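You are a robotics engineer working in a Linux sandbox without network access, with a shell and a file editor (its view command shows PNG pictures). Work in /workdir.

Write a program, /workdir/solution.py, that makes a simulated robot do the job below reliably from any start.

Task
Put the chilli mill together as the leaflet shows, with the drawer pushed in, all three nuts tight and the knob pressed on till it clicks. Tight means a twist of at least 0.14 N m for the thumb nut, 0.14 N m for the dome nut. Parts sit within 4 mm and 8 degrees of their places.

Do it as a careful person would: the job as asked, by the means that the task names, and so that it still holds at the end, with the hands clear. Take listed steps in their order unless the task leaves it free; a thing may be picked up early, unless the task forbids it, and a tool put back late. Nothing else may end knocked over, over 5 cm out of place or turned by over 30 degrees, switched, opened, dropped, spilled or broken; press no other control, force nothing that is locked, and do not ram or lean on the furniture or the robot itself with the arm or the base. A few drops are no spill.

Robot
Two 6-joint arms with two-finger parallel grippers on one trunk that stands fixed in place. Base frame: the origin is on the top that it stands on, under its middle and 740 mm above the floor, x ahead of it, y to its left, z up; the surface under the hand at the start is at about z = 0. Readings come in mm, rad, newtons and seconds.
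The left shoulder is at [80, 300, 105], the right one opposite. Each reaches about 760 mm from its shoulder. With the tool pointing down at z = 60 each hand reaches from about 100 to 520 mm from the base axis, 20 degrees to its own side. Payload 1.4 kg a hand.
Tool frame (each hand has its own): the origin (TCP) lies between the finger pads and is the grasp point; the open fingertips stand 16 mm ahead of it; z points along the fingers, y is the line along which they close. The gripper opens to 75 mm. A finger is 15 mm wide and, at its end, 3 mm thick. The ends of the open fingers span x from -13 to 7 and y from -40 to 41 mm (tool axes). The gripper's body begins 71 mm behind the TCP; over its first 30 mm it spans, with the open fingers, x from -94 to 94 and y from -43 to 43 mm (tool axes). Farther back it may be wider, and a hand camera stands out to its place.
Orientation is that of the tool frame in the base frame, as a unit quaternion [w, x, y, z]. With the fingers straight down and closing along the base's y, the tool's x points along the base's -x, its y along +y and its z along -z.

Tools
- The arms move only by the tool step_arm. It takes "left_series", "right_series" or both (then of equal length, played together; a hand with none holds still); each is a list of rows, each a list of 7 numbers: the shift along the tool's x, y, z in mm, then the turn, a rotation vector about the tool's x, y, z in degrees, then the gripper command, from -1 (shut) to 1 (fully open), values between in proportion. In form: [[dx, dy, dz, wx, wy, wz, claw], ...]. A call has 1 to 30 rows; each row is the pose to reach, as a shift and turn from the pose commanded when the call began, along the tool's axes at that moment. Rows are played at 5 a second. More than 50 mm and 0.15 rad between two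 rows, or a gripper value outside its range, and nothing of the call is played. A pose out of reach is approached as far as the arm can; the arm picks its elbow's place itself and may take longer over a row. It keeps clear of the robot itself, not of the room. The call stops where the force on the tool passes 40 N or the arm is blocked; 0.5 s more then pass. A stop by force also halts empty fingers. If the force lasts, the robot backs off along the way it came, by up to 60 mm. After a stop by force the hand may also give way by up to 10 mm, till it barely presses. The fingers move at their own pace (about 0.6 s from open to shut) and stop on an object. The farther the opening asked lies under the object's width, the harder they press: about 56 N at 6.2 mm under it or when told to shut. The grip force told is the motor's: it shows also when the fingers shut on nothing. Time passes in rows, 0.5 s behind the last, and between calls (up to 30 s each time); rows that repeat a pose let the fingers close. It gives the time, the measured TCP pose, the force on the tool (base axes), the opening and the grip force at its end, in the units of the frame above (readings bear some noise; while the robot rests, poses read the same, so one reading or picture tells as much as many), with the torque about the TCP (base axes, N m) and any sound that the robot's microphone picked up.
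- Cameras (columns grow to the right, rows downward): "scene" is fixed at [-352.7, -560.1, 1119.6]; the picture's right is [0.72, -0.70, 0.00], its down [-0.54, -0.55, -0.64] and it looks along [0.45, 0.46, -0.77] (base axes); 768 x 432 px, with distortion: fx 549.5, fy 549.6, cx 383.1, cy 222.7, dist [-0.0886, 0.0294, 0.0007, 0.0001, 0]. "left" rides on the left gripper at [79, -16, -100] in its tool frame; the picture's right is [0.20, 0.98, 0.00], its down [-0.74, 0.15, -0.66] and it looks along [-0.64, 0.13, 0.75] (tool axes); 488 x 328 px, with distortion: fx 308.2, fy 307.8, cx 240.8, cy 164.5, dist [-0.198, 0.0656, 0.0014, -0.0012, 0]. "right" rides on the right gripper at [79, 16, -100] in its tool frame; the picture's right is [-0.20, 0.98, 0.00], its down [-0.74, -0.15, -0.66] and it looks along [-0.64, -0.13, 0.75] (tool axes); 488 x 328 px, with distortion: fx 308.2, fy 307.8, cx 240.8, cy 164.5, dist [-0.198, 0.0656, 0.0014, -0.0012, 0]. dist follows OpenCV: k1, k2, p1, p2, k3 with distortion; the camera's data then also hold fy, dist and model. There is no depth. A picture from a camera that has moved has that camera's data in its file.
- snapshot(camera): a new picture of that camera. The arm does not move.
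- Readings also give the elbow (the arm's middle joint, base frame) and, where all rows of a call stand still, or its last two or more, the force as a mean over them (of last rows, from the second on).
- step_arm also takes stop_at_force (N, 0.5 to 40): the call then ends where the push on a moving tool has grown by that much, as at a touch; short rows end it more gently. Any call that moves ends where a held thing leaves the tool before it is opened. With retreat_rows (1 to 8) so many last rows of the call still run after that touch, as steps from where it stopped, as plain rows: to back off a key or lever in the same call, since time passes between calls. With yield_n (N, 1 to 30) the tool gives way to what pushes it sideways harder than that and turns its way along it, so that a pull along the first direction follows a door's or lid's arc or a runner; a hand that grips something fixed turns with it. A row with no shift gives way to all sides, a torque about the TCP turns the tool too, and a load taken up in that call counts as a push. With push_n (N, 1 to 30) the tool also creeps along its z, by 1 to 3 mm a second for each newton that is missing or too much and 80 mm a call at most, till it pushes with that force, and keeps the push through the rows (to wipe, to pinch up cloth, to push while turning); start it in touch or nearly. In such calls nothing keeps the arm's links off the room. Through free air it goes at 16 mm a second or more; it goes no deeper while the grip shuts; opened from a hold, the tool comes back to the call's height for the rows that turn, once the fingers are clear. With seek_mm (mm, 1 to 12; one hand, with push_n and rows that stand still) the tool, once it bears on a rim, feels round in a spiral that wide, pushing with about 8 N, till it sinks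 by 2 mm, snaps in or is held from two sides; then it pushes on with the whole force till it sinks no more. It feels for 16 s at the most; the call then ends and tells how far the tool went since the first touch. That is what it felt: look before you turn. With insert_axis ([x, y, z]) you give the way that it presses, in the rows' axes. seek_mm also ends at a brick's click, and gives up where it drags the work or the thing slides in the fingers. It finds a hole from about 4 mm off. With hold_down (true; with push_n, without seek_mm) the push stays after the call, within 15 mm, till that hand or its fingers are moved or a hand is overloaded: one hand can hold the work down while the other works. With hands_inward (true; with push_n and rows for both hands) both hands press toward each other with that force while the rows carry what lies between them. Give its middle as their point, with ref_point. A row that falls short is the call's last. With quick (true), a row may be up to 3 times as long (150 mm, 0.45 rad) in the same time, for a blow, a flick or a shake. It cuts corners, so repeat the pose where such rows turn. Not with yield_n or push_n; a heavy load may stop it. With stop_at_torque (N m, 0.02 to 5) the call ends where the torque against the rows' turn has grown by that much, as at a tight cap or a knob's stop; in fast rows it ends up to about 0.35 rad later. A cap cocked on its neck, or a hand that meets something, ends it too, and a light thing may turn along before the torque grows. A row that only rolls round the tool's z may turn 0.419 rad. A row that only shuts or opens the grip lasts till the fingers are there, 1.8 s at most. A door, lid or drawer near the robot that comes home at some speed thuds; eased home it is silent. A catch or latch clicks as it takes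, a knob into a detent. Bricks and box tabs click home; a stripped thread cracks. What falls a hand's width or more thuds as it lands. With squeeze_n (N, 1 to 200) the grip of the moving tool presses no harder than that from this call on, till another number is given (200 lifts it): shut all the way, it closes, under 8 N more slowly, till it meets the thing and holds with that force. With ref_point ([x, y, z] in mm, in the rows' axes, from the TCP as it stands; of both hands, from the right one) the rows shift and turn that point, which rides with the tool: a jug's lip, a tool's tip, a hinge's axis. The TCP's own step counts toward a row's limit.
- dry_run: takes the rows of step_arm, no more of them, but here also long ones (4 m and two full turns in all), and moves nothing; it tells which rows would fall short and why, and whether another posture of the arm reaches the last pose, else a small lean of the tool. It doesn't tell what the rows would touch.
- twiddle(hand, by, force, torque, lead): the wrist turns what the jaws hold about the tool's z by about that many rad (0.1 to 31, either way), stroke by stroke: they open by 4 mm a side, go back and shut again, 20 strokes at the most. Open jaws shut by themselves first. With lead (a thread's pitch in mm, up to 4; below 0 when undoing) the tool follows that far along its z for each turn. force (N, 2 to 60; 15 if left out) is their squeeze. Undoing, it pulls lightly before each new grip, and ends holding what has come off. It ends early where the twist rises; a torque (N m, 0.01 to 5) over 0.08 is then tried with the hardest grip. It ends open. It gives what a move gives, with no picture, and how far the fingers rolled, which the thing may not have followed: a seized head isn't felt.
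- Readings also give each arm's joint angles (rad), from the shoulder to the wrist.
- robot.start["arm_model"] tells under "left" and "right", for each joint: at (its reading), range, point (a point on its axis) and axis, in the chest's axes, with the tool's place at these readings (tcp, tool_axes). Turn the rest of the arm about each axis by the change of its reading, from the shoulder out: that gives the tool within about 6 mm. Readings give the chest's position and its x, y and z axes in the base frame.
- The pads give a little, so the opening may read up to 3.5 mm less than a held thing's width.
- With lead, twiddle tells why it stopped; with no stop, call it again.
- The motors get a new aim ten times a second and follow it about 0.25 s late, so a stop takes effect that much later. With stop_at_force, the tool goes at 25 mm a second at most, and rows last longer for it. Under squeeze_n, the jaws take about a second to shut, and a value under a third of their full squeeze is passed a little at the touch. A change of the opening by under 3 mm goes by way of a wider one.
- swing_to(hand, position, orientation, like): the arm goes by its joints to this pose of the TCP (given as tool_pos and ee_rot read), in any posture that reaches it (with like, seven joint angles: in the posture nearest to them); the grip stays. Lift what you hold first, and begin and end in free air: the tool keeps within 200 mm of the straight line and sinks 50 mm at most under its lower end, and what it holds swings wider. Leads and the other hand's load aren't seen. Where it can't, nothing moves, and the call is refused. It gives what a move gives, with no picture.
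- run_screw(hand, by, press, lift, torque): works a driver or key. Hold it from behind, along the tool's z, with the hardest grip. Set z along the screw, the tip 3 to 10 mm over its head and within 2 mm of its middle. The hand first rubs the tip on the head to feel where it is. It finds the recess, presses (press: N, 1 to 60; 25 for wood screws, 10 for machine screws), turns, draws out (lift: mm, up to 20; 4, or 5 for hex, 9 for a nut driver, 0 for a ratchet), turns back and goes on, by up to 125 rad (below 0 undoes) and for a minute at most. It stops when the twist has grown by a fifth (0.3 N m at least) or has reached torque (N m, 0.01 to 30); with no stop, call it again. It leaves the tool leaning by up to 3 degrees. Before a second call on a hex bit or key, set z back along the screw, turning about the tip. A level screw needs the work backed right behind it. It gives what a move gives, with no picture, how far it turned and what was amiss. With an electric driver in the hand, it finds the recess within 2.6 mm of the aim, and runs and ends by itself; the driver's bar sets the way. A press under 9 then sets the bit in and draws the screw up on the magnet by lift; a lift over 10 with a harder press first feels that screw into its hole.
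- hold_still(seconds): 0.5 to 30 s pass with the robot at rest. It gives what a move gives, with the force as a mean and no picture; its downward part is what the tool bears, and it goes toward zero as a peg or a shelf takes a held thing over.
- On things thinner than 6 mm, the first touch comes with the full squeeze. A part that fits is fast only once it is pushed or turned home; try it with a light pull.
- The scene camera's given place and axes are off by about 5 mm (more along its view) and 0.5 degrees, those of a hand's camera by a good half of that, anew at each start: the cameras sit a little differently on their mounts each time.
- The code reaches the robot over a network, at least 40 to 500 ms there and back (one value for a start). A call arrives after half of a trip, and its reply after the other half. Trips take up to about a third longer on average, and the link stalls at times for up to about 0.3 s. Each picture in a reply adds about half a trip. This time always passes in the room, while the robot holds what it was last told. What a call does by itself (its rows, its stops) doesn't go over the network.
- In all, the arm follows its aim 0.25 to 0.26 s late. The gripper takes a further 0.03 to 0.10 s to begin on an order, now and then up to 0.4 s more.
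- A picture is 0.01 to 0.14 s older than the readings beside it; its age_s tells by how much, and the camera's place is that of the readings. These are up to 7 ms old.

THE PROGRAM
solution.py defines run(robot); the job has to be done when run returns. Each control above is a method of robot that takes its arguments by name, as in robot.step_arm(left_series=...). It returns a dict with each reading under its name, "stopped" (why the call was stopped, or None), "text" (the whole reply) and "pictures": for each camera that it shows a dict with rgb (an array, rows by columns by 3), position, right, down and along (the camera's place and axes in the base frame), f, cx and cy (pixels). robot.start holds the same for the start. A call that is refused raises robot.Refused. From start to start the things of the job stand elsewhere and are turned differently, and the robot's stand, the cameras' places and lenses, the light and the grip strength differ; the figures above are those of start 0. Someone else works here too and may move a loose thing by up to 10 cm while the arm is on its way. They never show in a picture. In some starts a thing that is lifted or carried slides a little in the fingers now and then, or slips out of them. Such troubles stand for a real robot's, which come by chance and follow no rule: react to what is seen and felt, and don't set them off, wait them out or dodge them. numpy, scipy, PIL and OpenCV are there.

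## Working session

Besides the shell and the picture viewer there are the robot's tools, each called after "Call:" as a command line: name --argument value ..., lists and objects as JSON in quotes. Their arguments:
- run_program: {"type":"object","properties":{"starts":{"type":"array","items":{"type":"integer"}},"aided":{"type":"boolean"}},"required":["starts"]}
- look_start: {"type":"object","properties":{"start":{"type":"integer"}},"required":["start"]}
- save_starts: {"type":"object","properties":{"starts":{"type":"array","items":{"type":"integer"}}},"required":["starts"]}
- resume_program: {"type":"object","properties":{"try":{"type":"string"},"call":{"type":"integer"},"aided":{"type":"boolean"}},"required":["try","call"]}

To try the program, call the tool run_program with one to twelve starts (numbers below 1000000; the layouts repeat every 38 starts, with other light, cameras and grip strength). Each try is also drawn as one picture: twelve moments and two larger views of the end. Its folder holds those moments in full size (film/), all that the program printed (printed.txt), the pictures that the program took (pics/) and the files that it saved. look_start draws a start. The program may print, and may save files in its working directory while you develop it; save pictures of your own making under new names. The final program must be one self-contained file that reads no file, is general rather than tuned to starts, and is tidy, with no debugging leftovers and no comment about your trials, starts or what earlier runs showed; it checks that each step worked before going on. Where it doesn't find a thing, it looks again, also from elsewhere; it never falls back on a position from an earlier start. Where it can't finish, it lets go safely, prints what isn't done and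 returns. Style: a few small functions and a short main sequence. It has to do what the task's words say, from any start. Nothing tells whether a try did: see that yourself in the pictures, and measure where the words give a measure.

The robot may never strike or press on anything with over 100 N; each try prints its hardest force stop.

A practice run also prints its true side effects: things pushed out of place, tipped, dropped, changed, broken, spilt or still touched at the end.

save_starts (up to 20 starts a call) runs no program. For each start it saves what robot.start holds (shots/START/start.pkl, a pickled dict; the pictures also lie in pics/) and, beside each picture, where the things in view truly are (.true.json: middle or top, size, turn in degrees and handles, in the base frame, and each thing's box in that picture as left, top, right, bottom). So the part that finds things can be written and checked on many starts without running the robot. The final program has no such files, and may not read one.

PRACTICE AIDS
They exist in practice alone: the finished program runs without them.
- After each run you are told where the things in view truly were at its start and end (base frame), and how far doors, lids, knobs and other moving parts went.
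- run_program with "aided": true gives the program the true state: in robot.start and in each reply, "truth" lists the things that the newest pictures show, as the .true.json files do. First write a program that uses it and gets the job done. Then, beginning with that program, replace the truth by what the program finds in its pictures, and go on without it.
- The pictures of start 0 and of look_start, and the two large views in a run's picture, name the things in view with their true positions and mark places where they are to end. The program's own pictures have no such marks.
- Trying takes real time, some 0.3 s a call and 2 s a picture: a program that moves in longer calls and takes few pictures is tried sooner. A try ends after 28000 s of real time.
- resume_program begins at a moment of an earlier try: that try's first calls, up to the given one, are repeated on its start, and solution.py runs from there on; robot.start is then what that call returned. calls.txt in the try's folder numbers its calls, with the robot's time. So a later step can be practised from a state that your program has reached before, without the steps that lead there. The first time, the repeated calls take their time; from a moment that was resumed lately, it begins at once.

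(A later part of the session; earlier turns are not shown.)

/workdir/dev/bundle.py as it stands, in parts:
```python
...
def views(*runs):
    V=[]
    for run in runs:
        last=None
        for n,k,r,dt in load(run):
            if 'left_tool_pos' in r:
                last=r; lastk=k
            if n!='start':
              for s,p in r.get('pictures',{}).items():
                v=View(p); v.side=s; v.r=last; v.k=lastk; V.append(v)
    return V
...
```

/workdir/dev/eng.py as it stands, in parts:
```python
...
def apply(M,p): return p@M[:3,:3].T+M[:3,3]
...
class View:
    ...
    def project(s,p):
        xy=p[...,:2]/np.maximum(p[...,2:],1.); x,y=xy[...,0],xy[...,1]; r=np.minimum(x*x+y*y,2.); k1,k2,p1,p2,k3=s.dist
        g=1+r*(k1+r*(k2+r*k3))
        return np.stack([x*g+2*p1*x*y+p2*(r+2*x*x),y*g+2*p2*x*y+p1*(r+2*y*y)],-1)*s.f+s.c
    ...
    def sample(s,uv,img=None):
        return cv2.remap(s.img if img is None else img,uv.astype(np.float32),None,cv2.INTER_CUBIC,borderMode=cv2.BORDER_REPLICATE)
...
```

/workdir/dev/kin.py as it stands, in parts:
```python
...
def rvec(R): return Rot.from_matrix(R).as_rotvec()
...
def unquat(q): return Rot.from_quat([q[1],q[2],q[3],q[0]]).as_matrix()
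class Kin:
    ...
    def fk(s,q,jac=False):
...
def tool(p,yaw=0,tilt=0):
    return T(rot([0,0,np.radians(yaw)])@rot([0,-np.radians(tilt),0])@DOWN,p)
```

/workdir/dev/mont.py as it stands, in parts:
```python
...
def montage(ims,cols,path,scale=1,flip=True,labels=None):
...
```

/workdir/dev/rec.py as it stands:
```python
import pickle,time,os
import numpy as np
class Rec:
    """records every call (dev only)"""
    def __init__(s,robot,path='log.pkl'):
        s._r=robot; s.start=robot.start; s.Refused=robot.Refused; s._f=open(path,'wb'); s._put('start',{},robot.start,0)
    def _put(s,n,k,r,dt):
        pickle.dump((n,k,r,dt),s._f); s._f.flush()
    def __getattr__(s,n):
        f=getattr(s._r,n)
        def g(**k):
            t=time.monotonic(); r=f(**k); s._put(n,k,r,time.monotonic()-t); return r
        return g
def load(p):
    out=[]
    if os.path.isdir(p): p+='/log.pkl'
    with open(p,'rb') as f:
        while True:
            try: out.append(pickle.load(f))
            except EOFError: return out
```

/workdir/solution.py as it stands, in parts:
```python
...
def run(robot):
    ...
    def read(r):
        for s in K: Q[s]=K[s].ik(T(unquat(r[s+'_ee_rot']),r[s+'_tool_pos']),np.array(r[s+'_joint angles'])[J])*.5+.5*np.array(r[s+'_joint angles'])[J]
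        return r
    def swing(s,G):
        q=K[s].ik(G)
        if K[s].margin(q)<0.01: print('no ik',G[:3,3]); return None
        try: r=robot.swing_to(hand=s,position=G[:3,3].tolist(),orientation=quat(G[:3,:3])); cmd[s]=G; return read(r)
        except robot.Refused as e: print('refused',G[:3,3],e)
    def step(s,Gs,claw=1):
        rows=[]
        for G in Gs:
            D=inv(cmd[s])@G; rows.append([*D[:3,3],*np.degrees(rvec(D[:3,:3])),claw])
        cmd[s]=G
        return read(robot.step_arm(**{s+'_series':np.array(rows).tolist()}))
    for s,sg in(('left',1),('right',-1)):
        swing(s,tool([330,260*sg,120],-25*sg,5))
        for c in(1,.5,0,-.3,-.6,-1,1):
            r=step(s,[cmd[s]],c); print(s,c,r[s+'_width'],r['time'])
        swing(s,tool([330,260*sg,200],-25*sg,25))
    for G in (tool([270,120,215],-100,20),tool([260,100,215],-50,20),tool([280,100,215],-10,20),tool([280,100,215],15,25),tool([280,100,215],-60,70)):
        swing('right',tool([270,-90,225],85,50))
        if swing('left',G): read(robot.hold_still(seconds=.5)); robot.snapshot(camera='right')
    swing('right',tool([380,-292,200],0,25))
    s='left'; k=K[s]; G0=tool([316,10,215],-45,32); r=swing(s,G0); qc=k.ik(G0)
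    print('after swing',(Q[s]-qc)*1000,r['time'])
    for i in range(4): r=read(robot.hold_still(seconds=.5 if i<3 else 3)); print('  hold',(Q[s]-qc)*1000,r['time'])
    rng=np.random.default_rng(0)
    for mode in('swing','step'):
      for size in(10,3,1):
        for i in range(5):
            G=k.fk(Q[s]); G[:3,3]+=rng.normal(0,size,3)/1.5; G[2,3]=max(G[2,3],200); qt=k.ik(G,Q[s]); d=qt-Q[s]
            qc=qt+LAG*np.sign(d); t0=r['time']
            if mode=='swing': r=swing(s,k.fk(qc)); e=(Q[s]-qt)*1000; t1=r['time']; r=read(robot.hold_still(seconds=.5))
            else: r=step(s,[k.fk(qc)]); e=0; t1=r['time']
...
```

Call:
run_program --starts '[3]'

```text
start 3: the program ran to its end; ended at 81 s after 86 calls; force stops 0; side effects: none; picture: runs/006_start3/film.png
truly, at the start (base frame, mm): mill drawer middle [356.0, 293.0, 31.0], turned -19.0 degrees; burr spindle middle [395.0, 155.0, 71.0], turned -90.0 degrees; burr ring middle [426.0, 21.0, 19.0], turned 124.0 degrees; mill hopper middle [413.0, -183.0, 39.0], turned -13.0 degrees; hopper lid middle [136.0, 112.0, 11.0], turned 91.0 degrees; spacer ring middle [445.0, 148.0, 16.0], turned 170.0 degrees; mill crank middle [240.0, -268.0, 23.0], turned -57.0 degrees; thumb nut middle [188.0, 11.0, 18.0], turned 27.0 degrees; thumb nut middle [438.0, -76.0, 18.0], turned 5.0 degrees; dome nut middle [142.0, -85.0, 10.0], turned 4.0 degrees; crank knob middle [402.0, -328.0, 28.0], turned -103.0 degrees; yellow drumette middle [270.0, -499.0, 19.0], turned -2.0 degrees; oblong dish middle [270.0, -500.0, 6.0], turned 180.0 degrees; mill case middle [310.0, 10.0, 59.0], turned -90.0 degrees; white prep board middle [335.0, 10.0, 5.0], turned -90.0 degrees; red drumette middle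 [270.0, -562.0, 18.0], turned 176.0 degrees
truly, at the end (base frame, mm): mill drawer middle [356.0, 293.0, 31.0], turned -19.0 degrees; burr spindle middle [395.0, 155.0, 71.0], turned -90.0 degrees; burr ring middle [426.0, 21.0, 19.0], turned 124.0 degrees; mill hopper middle [413.0, -183.0, 39.0], turned -13.0 degrees; hopper lid middle [136.0, 112.0, 11.0], turned 91.0 degrees; spacer ring middle [445.0, 148.0, 16.0], turned 170.0 degrees; mill crank middle [240.0, -268.0, 23.0], turned -57.0 degrees; thumb nut middle [188.0, 11.0, 18.0], turned 27.0 degrees; thumb nut middle [438.0, -76.0, 18.0], turned 5.0 degrees; dome nut middle [142.0, -85.0, 10.0], turned 4.0 degrees; crank knob middle [402.0, -328.0, 28.0], turned -103.0 degrees; mill case middle [310.0, 10.0, 59.0], turned -90.0 degrees; white prep board middle [335.0, 10.0, 5.0], turned -90.0 degrees; yellow drumette middle [270.0, -499.0, 19.0], turned -2.0 degrees; oblong dish middle [270.0, -500.0, 6.0], turned 180.0 degrees; red drumette middle [270.0, -562.0, 18.0], turned 176.0 degrees
 [0.2, 0.3, -1.5]
swing 1 want [ -0.7   6.1 -11.    4.9  -0.3  -0.6] err [ -3.4  -4.    5.8   9.4 -13.7 -30.7] tcp err [-2.1  3.  -1.2] early [ -3.3  -3.2   5.4   5.7 -13.1 -29.6] 0.8 [-2.2, 2.0, -2.0]
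swing 1 want [-3.1  0.9 -1.7  0.7 -1.4 -2.7] err [  3.   -1.2   0.3  10.8  -9.  -29. ] tcp err [-2.8  1.3 -0.5] early [  3.   -0.4  -0.8  11.9  -8.9 -24.3] 0.8 [-1.7, 1.2, -2.0]
step 10 want [-14.5 -19.  -32.7  51.5  -6.6 -12.9] err [  1.   13.2   5.5  -2.2 -14.4 -29.2] tcp err [-0.4 -1.7 -6. ] early 0 0.8 [-0.3, -0.4, -2.1]
step 10 want [-45.5   9.2 -20.4  11.6 -20.1 -40.8] err [  2.1  -4.8  -2.2  12.4  -5.3 -25.5] tcp err [-2.4  1.8  1.5] early 0 0.8 [-1.6, 2.0, -3.1]
step 10 want [ 18.5 -15.8  -0.5  15.9   8.1  16.6] err [-5.  14.7  0.4  4.   6.5 22.3] tcp err [ 1.7  0.9 -5.3] early 0 0.8 [0.6, 0.3, -1.4]
step 10 want [ 14.5 -26.7  17.9   8.7   6.1  13.1] err [-2.8 11.6  6.5  7.6  9.8 26.4] tcp err [-0.   2.1 -6.1] early 0 0.8 [2.6, -1.8, 2.2]
step 10 want [  5.5  30.2 -15.8 -14.3   2.2   5.1] err [-3.6 -0.  -1.1 -1.1  8.9 30. ] tcp err [1.4 0.6 0.4] early 0 0.8 [-1.1, 3.0, -2.9]
step 3 want [  6.7   9.1 -25.   16.    2.7   6.2] err [-1.3 -3.1 -5.7  5.9 12.1 31.2] tcp err [0.3 1.3 2.4] early 0 0.8 [-1.9, 2.7, -1.8]
step 3 want [ 0.9 -5.3  8.3 -2.9  0.4  0.9] err [ 0.3  5.3  2.3 -3.8  8.2 29.6] tcp err [ 0.8 -0.9 -2.2] early 0 0.8 [2.3, -2.2, 1.8]
step 3 want [-12.6   2.1  -7.6   5.1  -5.  -11.6] err [  6.1   1.2  -0.9   8.4  -6.4 -21.5] tcp err [-2.9 -0.2 -0.6] early 0 0.7 [-2.1, 1.6, -2.5]
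step 3 want [ 10.  -10.1   5.9   4.5   3.9   9.2] err [-4.3  7.3  5.7  9.5  8.1 22.5] tcp err [-0.1  3.  -4.5] early 0 0.8 [2.2, -1.6, 1.0]
step 3 want [ -2.1  13.9 -31.4  17.4  -0.8  -2. ] err [ -1.2  -8.7   1.5   6.2  -5.8 -22.2] tcp err [-1.5  2.3  2.1] early 0 0.8 [-2.4, 2.1, -2.2]
step 1 want [ 2.9 -0.1 -2.5  2.7  1.1  2.7] err [-0.8  0.2 -1.5 10.5  7.1 26.3] tcp err [-1.2  1.8 -0.1] early 0 0.8 [-0.4, -0.3, 0.1]
step 1 want [-2.8 -3.8  3.9 -0.2 -1.  -2.6] err [ -1.2   3.4   6.9  -8.6  -9.  -22. ] tcp err [ 0.7 -1.  -2.7] early 0 0.8 [1.4, -2.0, 2.4]
step 1 want [ 1.5 -1.3  4.6 -3.2  0.5  1.4] err [  3.3   1.3   7.9 -12.9   7.8  23.7] tcp err [ 0.7 -2.1 -2.1] early 0 0.8 [1.4, -1.2, 2.2]
step 1 want [ 1.1 -3.   1.9  1.2  0.4  1. ] err [-1.5  2.3  5.6  6.9  8.4 29.9] tcp err [-1.   2.  -2.6] early 0 0.7 [3.1, -2.3, 1.2]
step 1 want [ -1.    5.2 -10.7   5.4  -0.3  -0.9] err [ -2.   -2.1   8.6   8.4  -9.7 -32.8] tcp err [-2.2  3.2 -2.1] early 0 1.0 [-2.9, 1.6, -2.1]
```

```bash
cd /workdir; R=$(ls -d runs/*|tail -1); cat $R/printed.txt;  cat > /tmp/t.py <<'E'
import sys,glob; sys.path.insert(0,'/workdir/dev')
from rec import *; from mont import *
L=load(sorted(glob.glob('/workdir/runs/*'))[-1])
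print([(n[:5],round(dt,1)) for n,k,r,dt in L[-30:]])
ims=[(255*(p['rgb']/255)**.6).astype(np.uint8) for n,k,r,dt in L[1:] for p in r['pictures'].values()]
print(len(ims))
s=[0,2,4,5,7,10,14,15,16,17,18]
montage([ims[i] for i in s],3,'/tmp/a.png',labels=s)
E
python3 /tmp/t.py
```

```text
left 1 74.9 1.8
left 0.5 55.8 3.0
left 0 37.0 4.0
left -0.3 25.9 5.0
left -0.6 15.4 5.8
left -1 0.0 6.8
left 1 75.0 8.1
right 1 75.0 10.9
right 0.5 56.1 11.9
right 0 37.9 12.9
right -0.3 26.0 13.9
right -0.6 15.0 14.9
right -1 0.0 15.8
right 1 75.1 17.0
no ik [270. 120. 215.]
after swing [ -5.4 -15.3  29.3 -47.8 -38.6 -23. ] 34.0
  hold [ -5.5 -14.2  23.  -20.6 -19.4 -15.6] 35.1
  hold [ -5.4 -14.   22.5 -20.3 -19.3 -15.5] 36.2
  hold [ -5.3 -13.8  21.1 -20.1 -19.3 -15.4] 37.2
  hold [ -5.1 -12.7  20.8 -19.9 -19.2 -14.3] 40.8
swing 10 want [ -0.2  10.2 -29.4  19.2  -0.1  -0.1] err [ -4.4  -2.7   0.2  14.1 -14.5 -36. ] tcp err [-1.7  3.3 -0.4] early [ -2.3  -6.5   1.8   6.5  -5.8 -23.1] 0.8 [-2.5, 2.0, -3.5]
swing 10 want [  5.5  15.9 -28.5  12.6   2.9   4.6] err [ 0.5 -1.9 -3.3 13.4 15.1 32.2] tcp err [-1.1  2.7  0.6] early [-0.8 -1.8 -3.1  9.2  7.7 22.4] 0.8 [-1.4, 3.2, -1.1]
swing 10 want [-31.8  -2.   22.  -20.4 -16.6 -27.1] err [  0.7   1.6   5.7 -11.1 -14.  -35.5] tcp err [ 0.5 -2.1 -1.5] early [  0.5   1.5   4.7  -3.3  -9.7 -25.7] 0.8 [0.8, -1.5, 1.3]
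swing 10 want [ 26.9 -10.   10.4  -0.4  14.1  22.9] err [ -2.9   7.8  11.3 -12.2  14.1  33.1] tcp err [ 2.8 -0.1 -5.5] early [ -6.1   8.   11.1 -11.9   1.9  19.1] 0.8 [2.0, -1.0, 1.1]
swing 10 want [ 38.2 -44.1  84.  -38.9  19.8  32.7] err [-5.  14.   1.7 -8.6  8.7 29.9] tcp err [ 3.5 -1.1 -4.8] early [-5.1 16.5  2.2  2.1  3.6 23.1] 0.8 [2.9, -1.7, 1.9]
swing 3 want [  5.5   2.7 -15.5  13.1   2.8   4.7] err [-4.7 -1.   9.6  4.1  7.9 30.2] tcp err [-0.2  3.1 -3.1] early [-5.5 -0.4  8.6  1.8  5.1 25.6] 0.8 [-2.0, 2.1, -2.6]
swing 3 want [ -5.9  -1.3 -11.1  12.1  -3.   -5.1] err [ -0.6  -0.    3.1   7.3 -11.2 -36.6] tcp err [-1.5  1.8 -1.6] early [ -0.8  -0.1   3.6   5.8  -8.2 -28.3] 0.9 [0.2, 0.8, -1.3]
swing 3 want [ -3.7  12.6 -20.9   8.2  -1.8  -3.2] err [  2.1  -4.1  -1.1  12.4 -15.2 -34.1] tcp err [-3.4  1.3  0.8] early [  3.3  -5.4  -1.9  10.9 -11.4 -25.7] 0.8 [-2.2, 2.2, -1.0]
swing 3 want [-4.5  3.2 -0.4 -2.8 -2.2 -4. ] err [  4.   -2.3  -1.6  -9.5 -11.4 -36.1] tcp err [ 0.  -2.8  2.1] early [  5.1  -2.1  -1.3  -6.3  -8.9 -30. ] 0.9 [-1.9, 1.5, -2.4]
swing 3 want [ 6.  -1.4 -0.2  1.7  3.   5.2] err [-1.2 -1.1 -0.1  9.2  9.5 35.3] tcp err [-1.   2.  -0.3] early [-1.7 -0.3 -1.   7.1  6.3 26.7] 0.8 [0.2, 0.9, -2.3]
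swing 1 want [ 1.8 -1.4  2.  -0.6  0.9  1.6] err [ -0.7   2.   10.9 -14.1  13.4  36.3] tcp err [ 1.8 -0.8 -3. ] early [-1.   2.8  2.7 -6.8  4.9 24.5] 0.8 [1.9, -0.8, 0.9]
swing 1 want [-1.1  1.3 -5.1  3.7 -0.5 -1. ] err [ -3.2  -0.   -2.5  15.8 -12.2 -32.6] tcp err [-1.7  3.  -0.5] early [ -3.    0.9  -0.6  10.5  -9.1 -24.1] 0.8 [-1.9, 1.4, -2.2]
swing 1 want [ 1.2 -0.3 -1.8  2.1  0.6  1. ] err [ 2.4 -1.5 -1.7  9.2 16.8 35.1] tcp err [-0.9  1.7  0.4] early [ 1.8 -1.5 -1.5  9.  13.7 28.9] 0.8 [0.2, 0.3, -1.5]
swing 1 want [ -0.7   6.1 -11.    4.9  -0.3  -0.6] err [ -3.4  -4.    5.8   9.4 -13.7 -30.7] tcp err [-2.1  3.  -1.2] early [ -3.3  -3.2   5.4   5.7 -13.1 -29.6] 0.8 [-2.2, 2.0, -2.0]
swing 1 want [-3.1  0.9 -1.7  0.7 -1.4 -2.7] err [  3.   -1.2   0.3  10.8  -9.  -29. ] tcp err [-2.8  1.3 -0.5] early [  3.   -0.4  -0.8  11.9  -8.9 -24.3] 0.8 [-1.7, 1.2, -2.0]
step 10 want [-14.5 -19.  -32.7  51.5  -6.6 -12.9] err [  1.   13.2   5.5  -2.2 -14.4 -29.2] tcp err [-0.4 -1.7 -6. ] early 0 0.8 [-0.3, -0.4, -2.1]
step 10 want [-45.5   9.2 -20.4  11.6 -20.1 -40.8] err [  2.1  -4.8  -2.2  12.4  -5.3 -25.5] tcp err [-2.4  1.8  1.5] early 0 0.8 [-1.6, 2.0, -3.1]
step 10 want [ 18.5 -15.8  -0.5  15.9   8.1  16.6] err [-5.  14.7  0.4  4.   6.5 22.3] tcp err [ 1.7  0.9 -5.3] early 0 0.8 [0.6, 0.3, -1.4]
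step 10 want [ 14.5 -26.7  17.9   8.7   6.1  13.1] err [-2.8 11.6  6.5  7.6  9.8 26.4] tcp err [-0.   2.1 -6.1] early 0 0.8 [2.6, -1.8, 2.2]
step 10 want [  5.5  30.2 -15.8 -14.3   2.2   5.1] err [-3.6 -0.  -1.1 -1.1  8.9 30. ] tcp err [1.4 0.6 0.4] early 0 0.8 [-1.1, 3.0, -2.9]
step 3 want [  6.7   9.1 -25.   16.    2.7   6.2] err [-1.3 -3.1 -5.7  5.9 12.1 31.2] tcp err [0.3 1.3 2.4] early 0 0.8 [-1.9, 2.7, -1.8]
step 3 want [ 0.9 -5.3  8.3 -2.9  0.4  0.9] err [ 0.3  5.3  2.3 -3.8  8.2 29.6] tcp err [ 0.8 -0.9 -2.2] early 0 0.8 [2.3, -2.2, 1.8]
step 3 want [-12.6   2.1  -7.6   5.1  -5.  -11.6] err [  6.1   1.2  -0.9   8.4  -6.4 -21.5] tcp err [-2.9 -0.2 -0.6] early 0 0.7 [-2.1, 1.6, -2.5]
step 3 want [ 10.  -10.1   5.9   4.5   3.9   9.2] err [-4.3  7.3  5.7  9.5  8.1 22.5] tcp err [-0.1  3.  -4.5] early 0 0.8 [2.2, -1.6, 1.0]
step 3 want [ -2.1  13.9 -31.4  17.4  -0.8  -2. ] err [ -1.2  -8.7   1.5   6.2  -5.8 -22.2] tcp err [-1.5  2.3  2.1] early 0 0.8 [-2.4, 2.1, -2.2]
step 1 want [ 2.9 -0.1 -2.5  2.7  1.1  2.7] err [-0.8  0.2 -1.5 10.5  7.1 26.3] tcp err [-1.2  1.8 -0.1] early 0 0.8 [-0.4, -0.3, 0.1]
step 1 want [-2.8 -3.8  3.9 -0.2 -1.  -2.6] err [ -1.2   3.4   6.9  -8.6  -9.  -22. ] tcp err [ 0.7 -1.  -2.7] early 0 0.8 [1.4, -2.0, 2.4]
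step 1 want [ 1.5 -1.3  4.6 -3.2  0.5  1.4] err [  3.3   1.3   7.9 -12.9   7.8  23.7] tcp err [ 0.7 -2.1 -2.1] early 0 0.8 [1.4, -1.2, 2.2]
step 1 want [ 1.1 -3.   1.9  1.2  0.4  1. ] err [-1.5  2.3  5.6  6.9  8.4 29.9] tcp err [-1.   2.  -2.6] early 0 0.7 [3.1, -2.3, 1.2]
step 1 want [ -1.    5.2 -10.7   5.4  -0.3  -0.9] err [ -2.   -2.1   8.6   8.4  -9.7 -32.8] tcp err [-2.2  3.2 -2.1] early 0 1.0 [-2.9, 1.6, -2.1]
[('hold_', 0.7), ('swing', 0.7), ('hold_', 0.7), ('swing', 1.3), ('hold_', 0.7), ('swing', 0.7), ('hold_', 0.8), ('swing', 0.9), ('hold_', 0.8), ('swing', 1.3), ('hold_', 0.8), ('swing', 0.7), ('hold_', 0.8), ('swing', 0.6), ('hold_', 0.7), ('step_', 1.2), ('step_', 0.8), ('step_', 0.7), ('step_', 0.9), ('step_', 0.8), ('step_', 0.7), ('step_', 0.6), ('step_', 1.5), ('step_', 0.6), ('step_', 0.7), ('step_', 0.7), ('step_', 0.7), ('step_', 0.6), ('step_', 0.8), ('step_', 1.3)]
4Traceback (most recent call last):
  File "/tmp/t.py", line 8, in <module>
    montage([ims[i] for i in s],3,'/tmp/a.png',labels=s)
             ~~~^^^
IndexError: list index out of range
```

View /tmp/a.png

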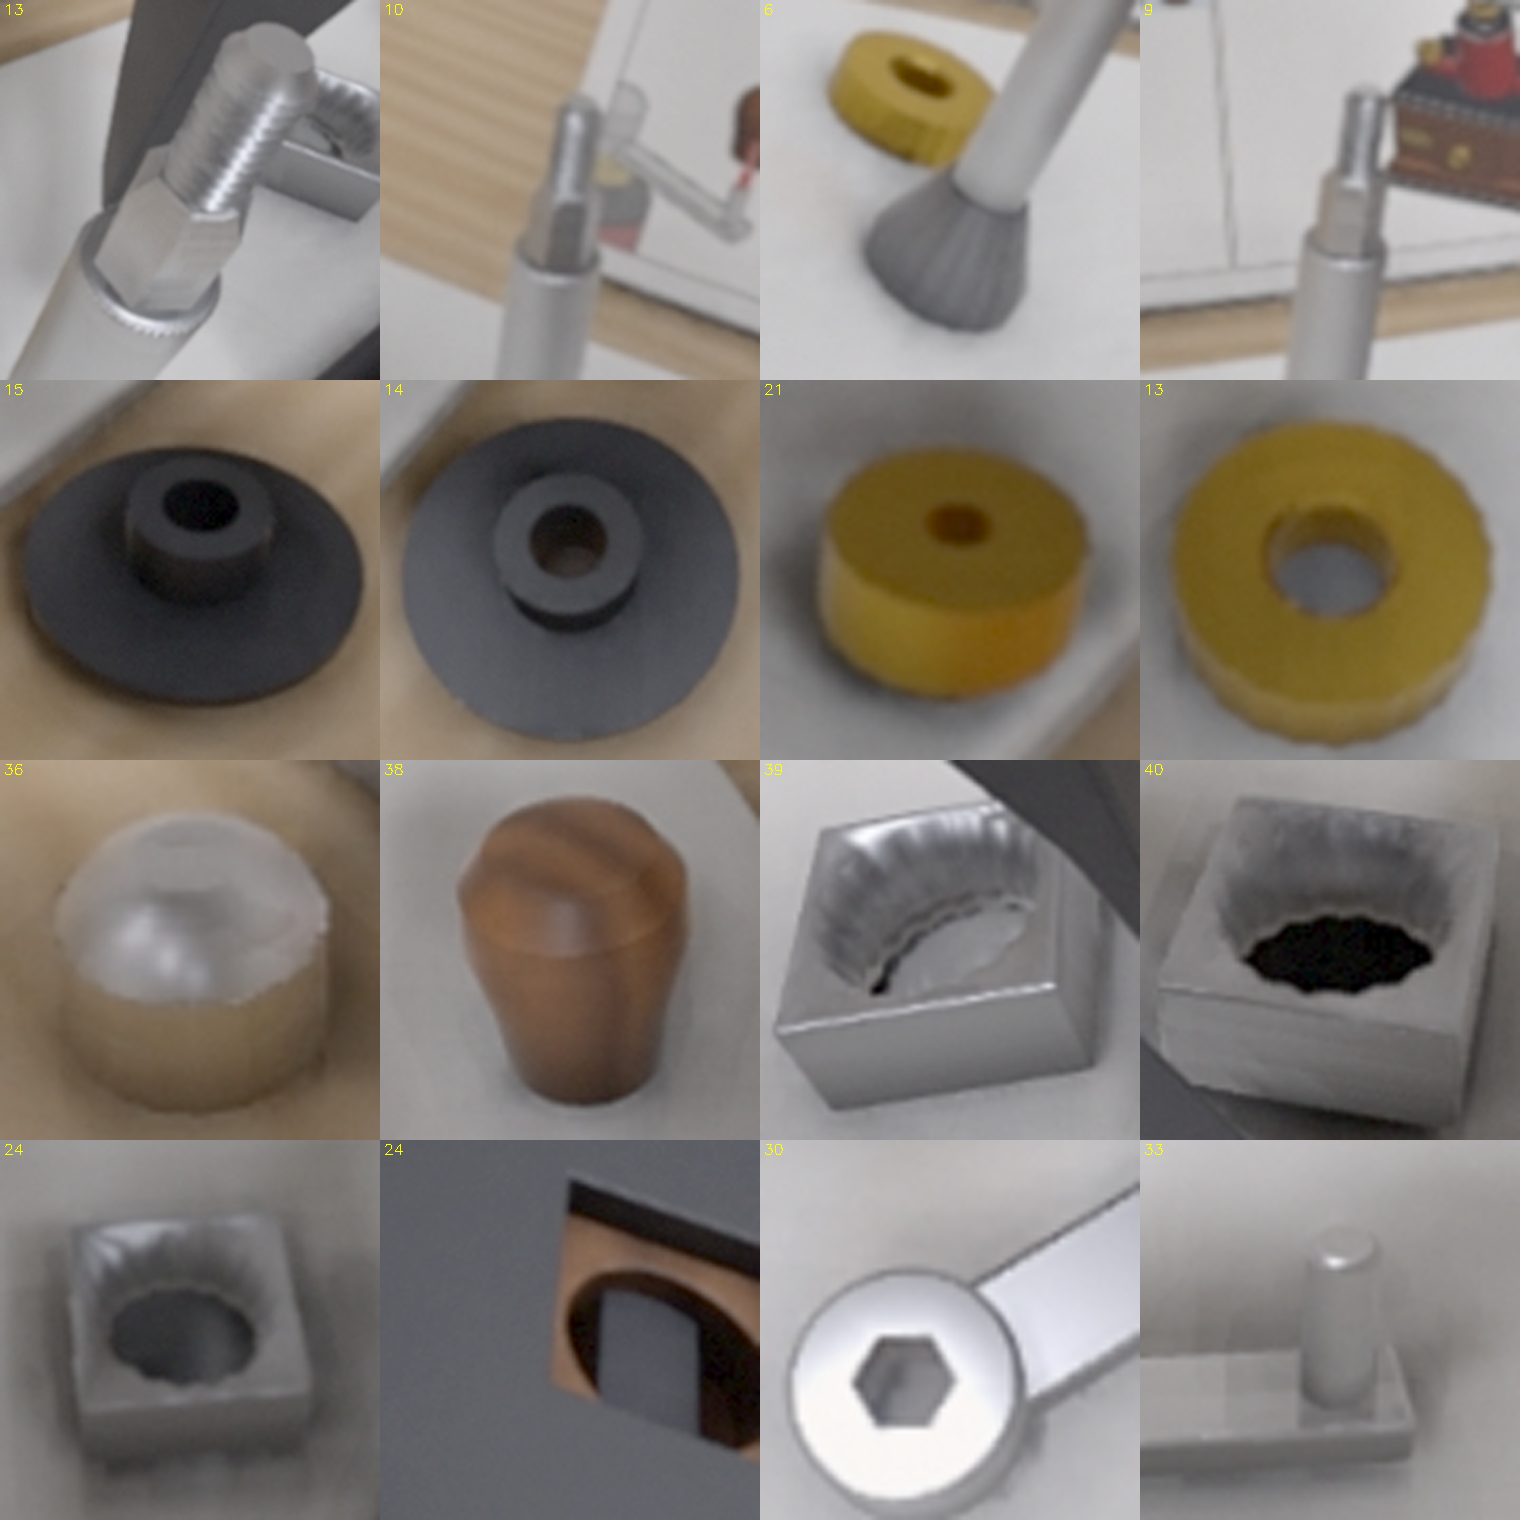

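```bash
cd /workdir; python3 - <<'E'
s=open('solution.py').read()
s=s.replace("print(s,c,r[s+'_width'],r['time'])","robot.snapshot(camera=s)")
s=s.replace("for c in(1,.5,0,-.3,-.6,-1,1)","for c in(1,.5,0,-.3,-.6,-1)")
s=s.replace("        swing(s,tool([330,260*sg,200],-25*sg,25))","        step(s,[cmd[s]],1); swing(s,tool([330,260*sg,200],-25*sg,25))")
i=s.index("    for G in (tool([270"); j=s.index("    swing('right',tool([380")
s=s[:i]+s[j:]
i=s.index("    for i in range(4)")
s=s[:i]+'''    r=read(robot.hold_still(seconds=.5)); out=open('out.txt','w'); lag=np.array([6,17,22,20,18,14])/1000
    for j,seq in((4,[3,3,3,-2,-2,-2,1,1,-5,5]),(3,[3,3,3,-2,-2,-2,1,1,-5,5]),(0,[1,1,1,-1,-1,-1,3,-3]),(1,[3,3,3,8,-8,-3,-3,-8]),(2,[3,3,8,-8,-3,-3])):
        for d in seq:
            q0=Q[s].copy(); qc=q0.copy(); qc[j]+=d/1000+lag[j]*np.sign(d); r=step(s,[k.fk(qc)]*2)
            print(j,d,'moved',(Q[s]-q0)*1000,file=out)
    out.close()
'''
open('solution.py','w').write(s)
E
```

```text
(no output)
```

Call:
run_program --starts '[3]'

```text
start 3: the program ran to its end; ended at 64 s after 75 calls; force stops 0; side effects: none; picture: runs/007_start3/film.png
truly, at the start (base frame, mm): mill drawer middle [356.0, 293.0, 31.0], turned -19.0 degrees; burr spindle middle [395.0, 155.0, 71.0], turned -90.0 degrees; burr ring middle [426.0, 21.0, 19.0], turned 124.0 degrees; mill hopper middle [413.0, -183.0, 39.0], turned -13.0 degrees; hopper lid middle [136.0, 112.0, 11.0], turned 91.0 degrees; spacer ring middle [445.0, 148.0, 16.0], turned 170.0 degrees; mill crank middle [240.0, -268.0, 23.0], turned -57.0 degrees; thumb nut middle [188.0, 11.0, 18.0], turned 27.0 degrees; thumb nut middle [438.0, -76.0, 18.0], turned 5.0 degrees; dome nut middle [142.0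, -85.0, 10.0], turned 4.0 degrees; crank knob middle [402.0, -328.0, 28.0], turned -103.0 degrees; yellow drumette middle [270.0, -499.0, 19.0], turned -2.0 degrees; oblong dish middle [270.0, -500.0, 6.0], turned 180.0 degrees; mill case middle [310.0, 10.0, 59.0], turned -90.0 degrees; white prep board middle [335.0, 10.0, 5.0], turned -90.0 degrees; red drumette middle [270.0, -562.0, 18.0], turned 176.0 degrees
truly, at the end (base frame, mm): mill drawer middle [356.0, 293.0, 31.0], turned -19.0 degrees; burr spindle middle [395.0, 155.0, 71.0], turned -90.0 degrees; burr ring middle [426.0, 21.0, 19.0], turned 124.0 degrees; mill hopper middle [413.0, -183.0, 39.0], turned -13.0 degrees; hopper lid middle [136.0, 112.0, 11.0], turned 91.0 degrees; spacer ring middle [445.0, 148.0, 16.0], turned 170.0 degrees; mill crank middle [240.0, -268.0, 23.0], turned -57.0 degrees; thumb nut middle [188.0, 11.0, 18.0], turned 27.0 degrees; thumb nut middle [438.0, -76.0, 18.0], turned 5.0 degrees; dome nut middle [142.0, -85.0, 10.0], turned 4.0 degrees; crank knob middle [402.0, -328.0, 28.0], turned -103.0 degrees; mill case middle [310.0, 10.0, 59.0], turned -90.0 degrees; white prep board middle [335.0, 10.0, 5.0], turned -90.0 degrees; yellow drumette middle [270.0, -499.0, 19.0], turned -2.0 degrees; oblong dish middle [270.0, -500.0, 6.0], turned 180.0 degrees; leaflet middle [621.0, -2.0, 133.0], turned -90.0 degrees
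after swing [  1.2 -18.9  27.6  15.8 -31.8 -30.4] 21.5
```

```bash
cd /workdir; R=$(ls -d runs/*|tail -1); cat $R/out.txt;  cat > /tmp/t.py <<'E'
import sys,glob; sys.path.insert(0,'/workdir/dev')
from rec import *; from mont import *
L=load(sorted(glob.glob('/workdir/runs/*'))[-1])
ims=[(255*(p['rgb']/255)**.55).astype(np.uint8) for n,k,r,dt in L[1:] for p in r['pictures'].values()]
L=load('/workdir/runs/006_start3')
ims+=[(255*(p['rgb']/255)**.55).astype(np.uint8) for n,k,r,dt in L[1:] for p in r['pictures'].values()]
s=[0,2,4,5,6,9,12,13,14,15]
montage([ims[i] for i in s],3,'/tmp/a.png',labels=s)
E
python3 /tmp/t.py
```

```text
4 3 moved [ 0.6 -0.  -0.   1.4  3.1 -0.4]
4 3 moved [-0.4 -0.   0.1 -0.  -0.2 -0.4]
4 3 moved [0. 0. 0. 0. 0. 0.]
4 -2 moved [ 0.9 -0.3  0.6 -0.6 -5.6  0.3]
4 -2 moved [ 0.3 -0.6  0.6 -0.6 -2.1 -0.8]
4 -2 moved [ 1.7  0.6 -0.8  0.3  0.4  0.6]
4 1 moved [ 0.1 -0.1  0.2 -0.1  4.7 -0.5]
4 1 moved [-1.5  0.3 -0.3  0.6  1.   0.6]
4 -5 moved [-0.2 -0.8  0.8 -0.6 -6.  -0.6]
4 5 moved [-0.2  0.2 -0.1  0.2  5.7 -0.1]
3 3 moved [ 0.3  0.1 -0.1  7.8 -0.9 -0.1]
3 3 moved [ 0.1  0.1 -0.3  1.  -0.4  0.2]
3 3 moved [ 0.1  0.1  0.2  8.9 -0.  -0.3]
3 -2 moved [ 0.1 -0.9  1.3 -1.7 -0.2  1. ]
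3 -2 moved [-0.   0.1 -0.3 -0.8  0.  -0. ]
3 -2 moved [-0.4 -0.2  0.1 -7.  -0.8 -0.7]
3 1 moved [-0.   0.8 -1.2  2.9  0.5  0.2]
3 1 moved [ 0.  -0.1  0.3 -0.2  0.   0. ]
3 -5 moved [ 0.2 -0.   0.2 -7.4 -0.5 -0.1]
3 5 moved [ 0.   1.1 -1.7  9.9  0.7 -1. ]
0 1 moved [ 3.3 -1.3  1.9 -1.7 -0.1  0.3]
0 1 moved [ 0.4  0.1 -0.3  0.2  0.2  0.4]
0 1 moved [0. 0. 0. 0. 0. 0.]
0 -1 moved [-4.9  0.1  0.2  0.   0.5  0.7]
0 -1 moved [-0.4 -0.1  0.3 -0.2 -0.2 -0.4]
0 -1 moved [-1.2 -0.   0.  -0.  -0.1 -0.2]
0 3 moved [ 5.8  0.5 -0.9  0.9 -0.7  0.2]
0 -3 moved [-4.5 -0.3  0.7 -0.8  0.9  0.1]
1 3 moved [ 1.3  0.8  0.3 -0.4  0.2 -0.2]
1 3 moved [ 0.2 -0.3  0.3 -0.   0.1  0.2]
1 3 moved [ 0.  -0.1  0.3 -0.2  0.   0. ]
1 8 moved [-0.8  0.7 -0.3  0.4 -0.8 -0.5]
1 -8 moved [-0.7 -3.3  0.2  0.6 -0.6 -0.4]
1 -3 moved [0. 0. 0. 0. 0. 0.]
1 -3 moved [-0.1 -0.1  0.2 -0.  -0.  -0.1]
1 -8 moved [-0.   0.1 -0.3  0.2 -0.  -0. ]
2 3 moved [ 1.4  0.8  9.3 -0.4  1.6  1.4]
2 3 moved [-0.4  0.1 11.9  0.5 -1.4 -1.5]
2 8 moved [ 0.3 -0.1 17.5 -0.1  0.8  1. ]
2 -8 moved [  0.4   0.2 -13.    0.4  -0.4   0. ]
2 -3 moved [-0.6 -0.4  0.3 -0.5 -1.2 -0.7]
2 -3 moved [-0.   0.3 -1.1  0.2 -0.  -0. ]
```

View /tmp/a.png

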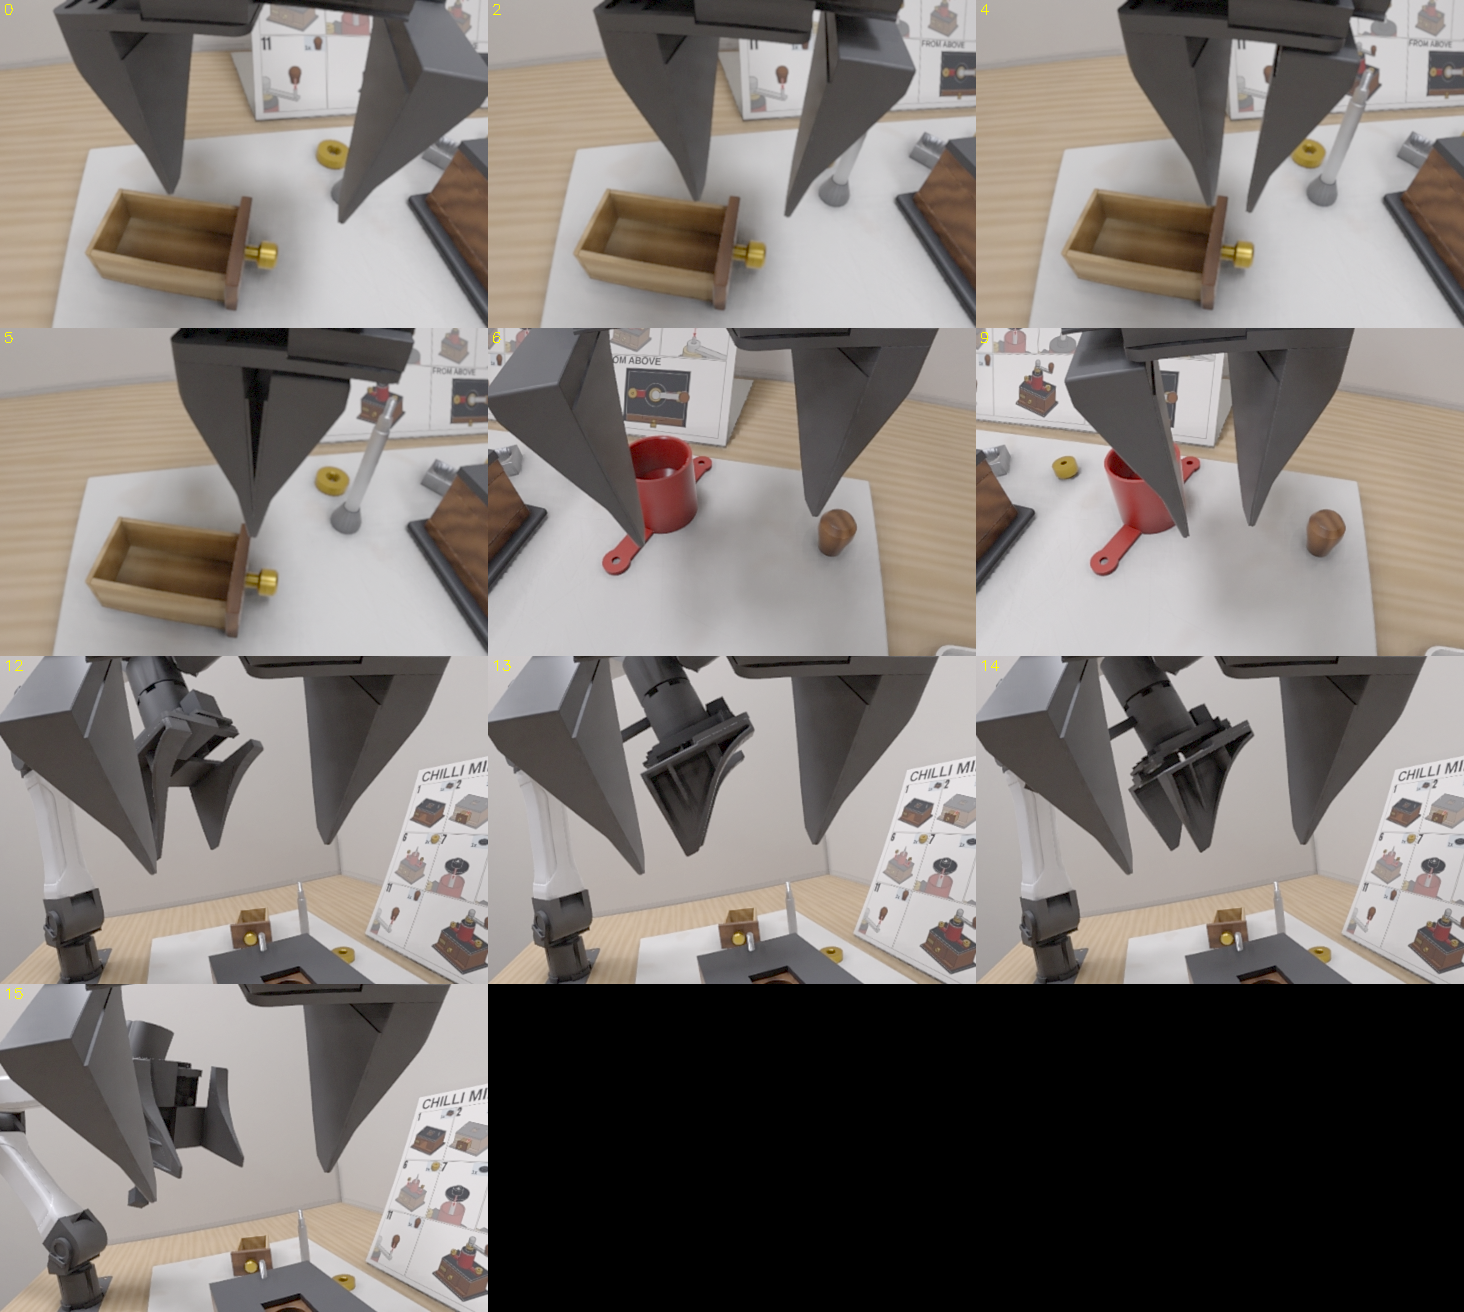

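```bash
cd /workdir; export OMP_NUM_THREADS=1 OPENBLAS_NUM_THREADS=1; cat > /tmp/t.py <<'E'
import sys; sys.path.insert(0,'/workdir/dev')
from bundle import *
M={'left':[],'right':[]}; acc={}
k=5
X,Z=np.meshgrid(np.arange(-80,50,1/k),np.arange(-80,25,1/k))
for s in range(38):
    d=pickle.load(open(f'/workdir/shots/{s}/start.pkl','rb'))
    for side in M:
        v=View(d['pictures'][side]); m=inv(T(unquat(d[side+'_ee_rot']),d[side+'_tool_pos']))@v.pose
        M[side].append(np.r_[m[:3,3],np.degrees(rvec(m[:3,:3])),v.f,v.c,v.dist[0],d[side+'_width']])
        sg=1 if side=='left' else -1
        im=v.sample(v.project(apply(inv(m),np.stack([X,X*0+37.5*sg,Z],-1))))
        acc.setdefault(side,[]).append(im.mean(2))
for s in M: print(s,np.mean(M[s],0),'\n   ',np.std(M[s],0))
def grid(im):
    im=np.repeat((255*(np.clip(im,0,255)/255)**.55).astype(np.uint8)[...,None],3,2)
    for x in range(-80,50,10):
        for z in range(-80,25,10): cv2.circle(im,((x+80)*k,(z+80)*k),1,(255,0,0) if x and z else (0,255,0),-1)
    return im
L=load('/workdir/runs/006_start3'); side=[]
for p in [p for n,kw,r,dt in L[1:] for p in r['pictures'].values()][1:3]:
    v=View(p); r=[r for n,kw,r,dt in L if 'left_tool_pos' in r]
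for a,(n,kw,r,dt) in enumerate(L):
    if n=='snapshot':
        v=View(r['pictures']['right']); r=L[a-1][2]; m=inv(T(unquat(r['left_ee_rot']),r['left_tool_pos']))@v.pose
        X2,Z2=np.meshgrid(np.arange(-130,130,.4),np.arange(-180,30,.4))
        im=v.sample(v.project(apply(inv(m),np.stack([X2,X2*0-38,Z2],-1))))
        im=(255*(np.clip(im,0,255)/255)**.55).astype(np.uint8)
        for x in range(-120,130,20):
            for z in range(-180,30,20): cv2.circle(im,(int((x+130)*2.5),int((z+180)*2.5)),1,(255,0,0) if x and z else (0,255,0),-1)
        side.append(im)
montage([grid(np.median(acc[s],0)) for s in M]+side[1:3],2,'/tmp/a.png',flip=False)
E
python3 /tmp/t.py
```

```text
left [  78.6   -16.3  -100.56  -34.33  -27.95   74.73  308.2   307.8   240.8   164.5    -0.2    75.01] 
    [0.33 0.33 0.19 0.08 0.06 0.07 0.   0.   0.   0.   0.   0.15]
right [  78.66   16.4  -101.14  -29.48  -36.26   96.83  308.2   307.8   240.8   164.5    -0.2    75.01] 
    [0.67 0.64 0.22 0.08 0.07 0.07 0.   0.   0.   0.   0.   0.17]
```

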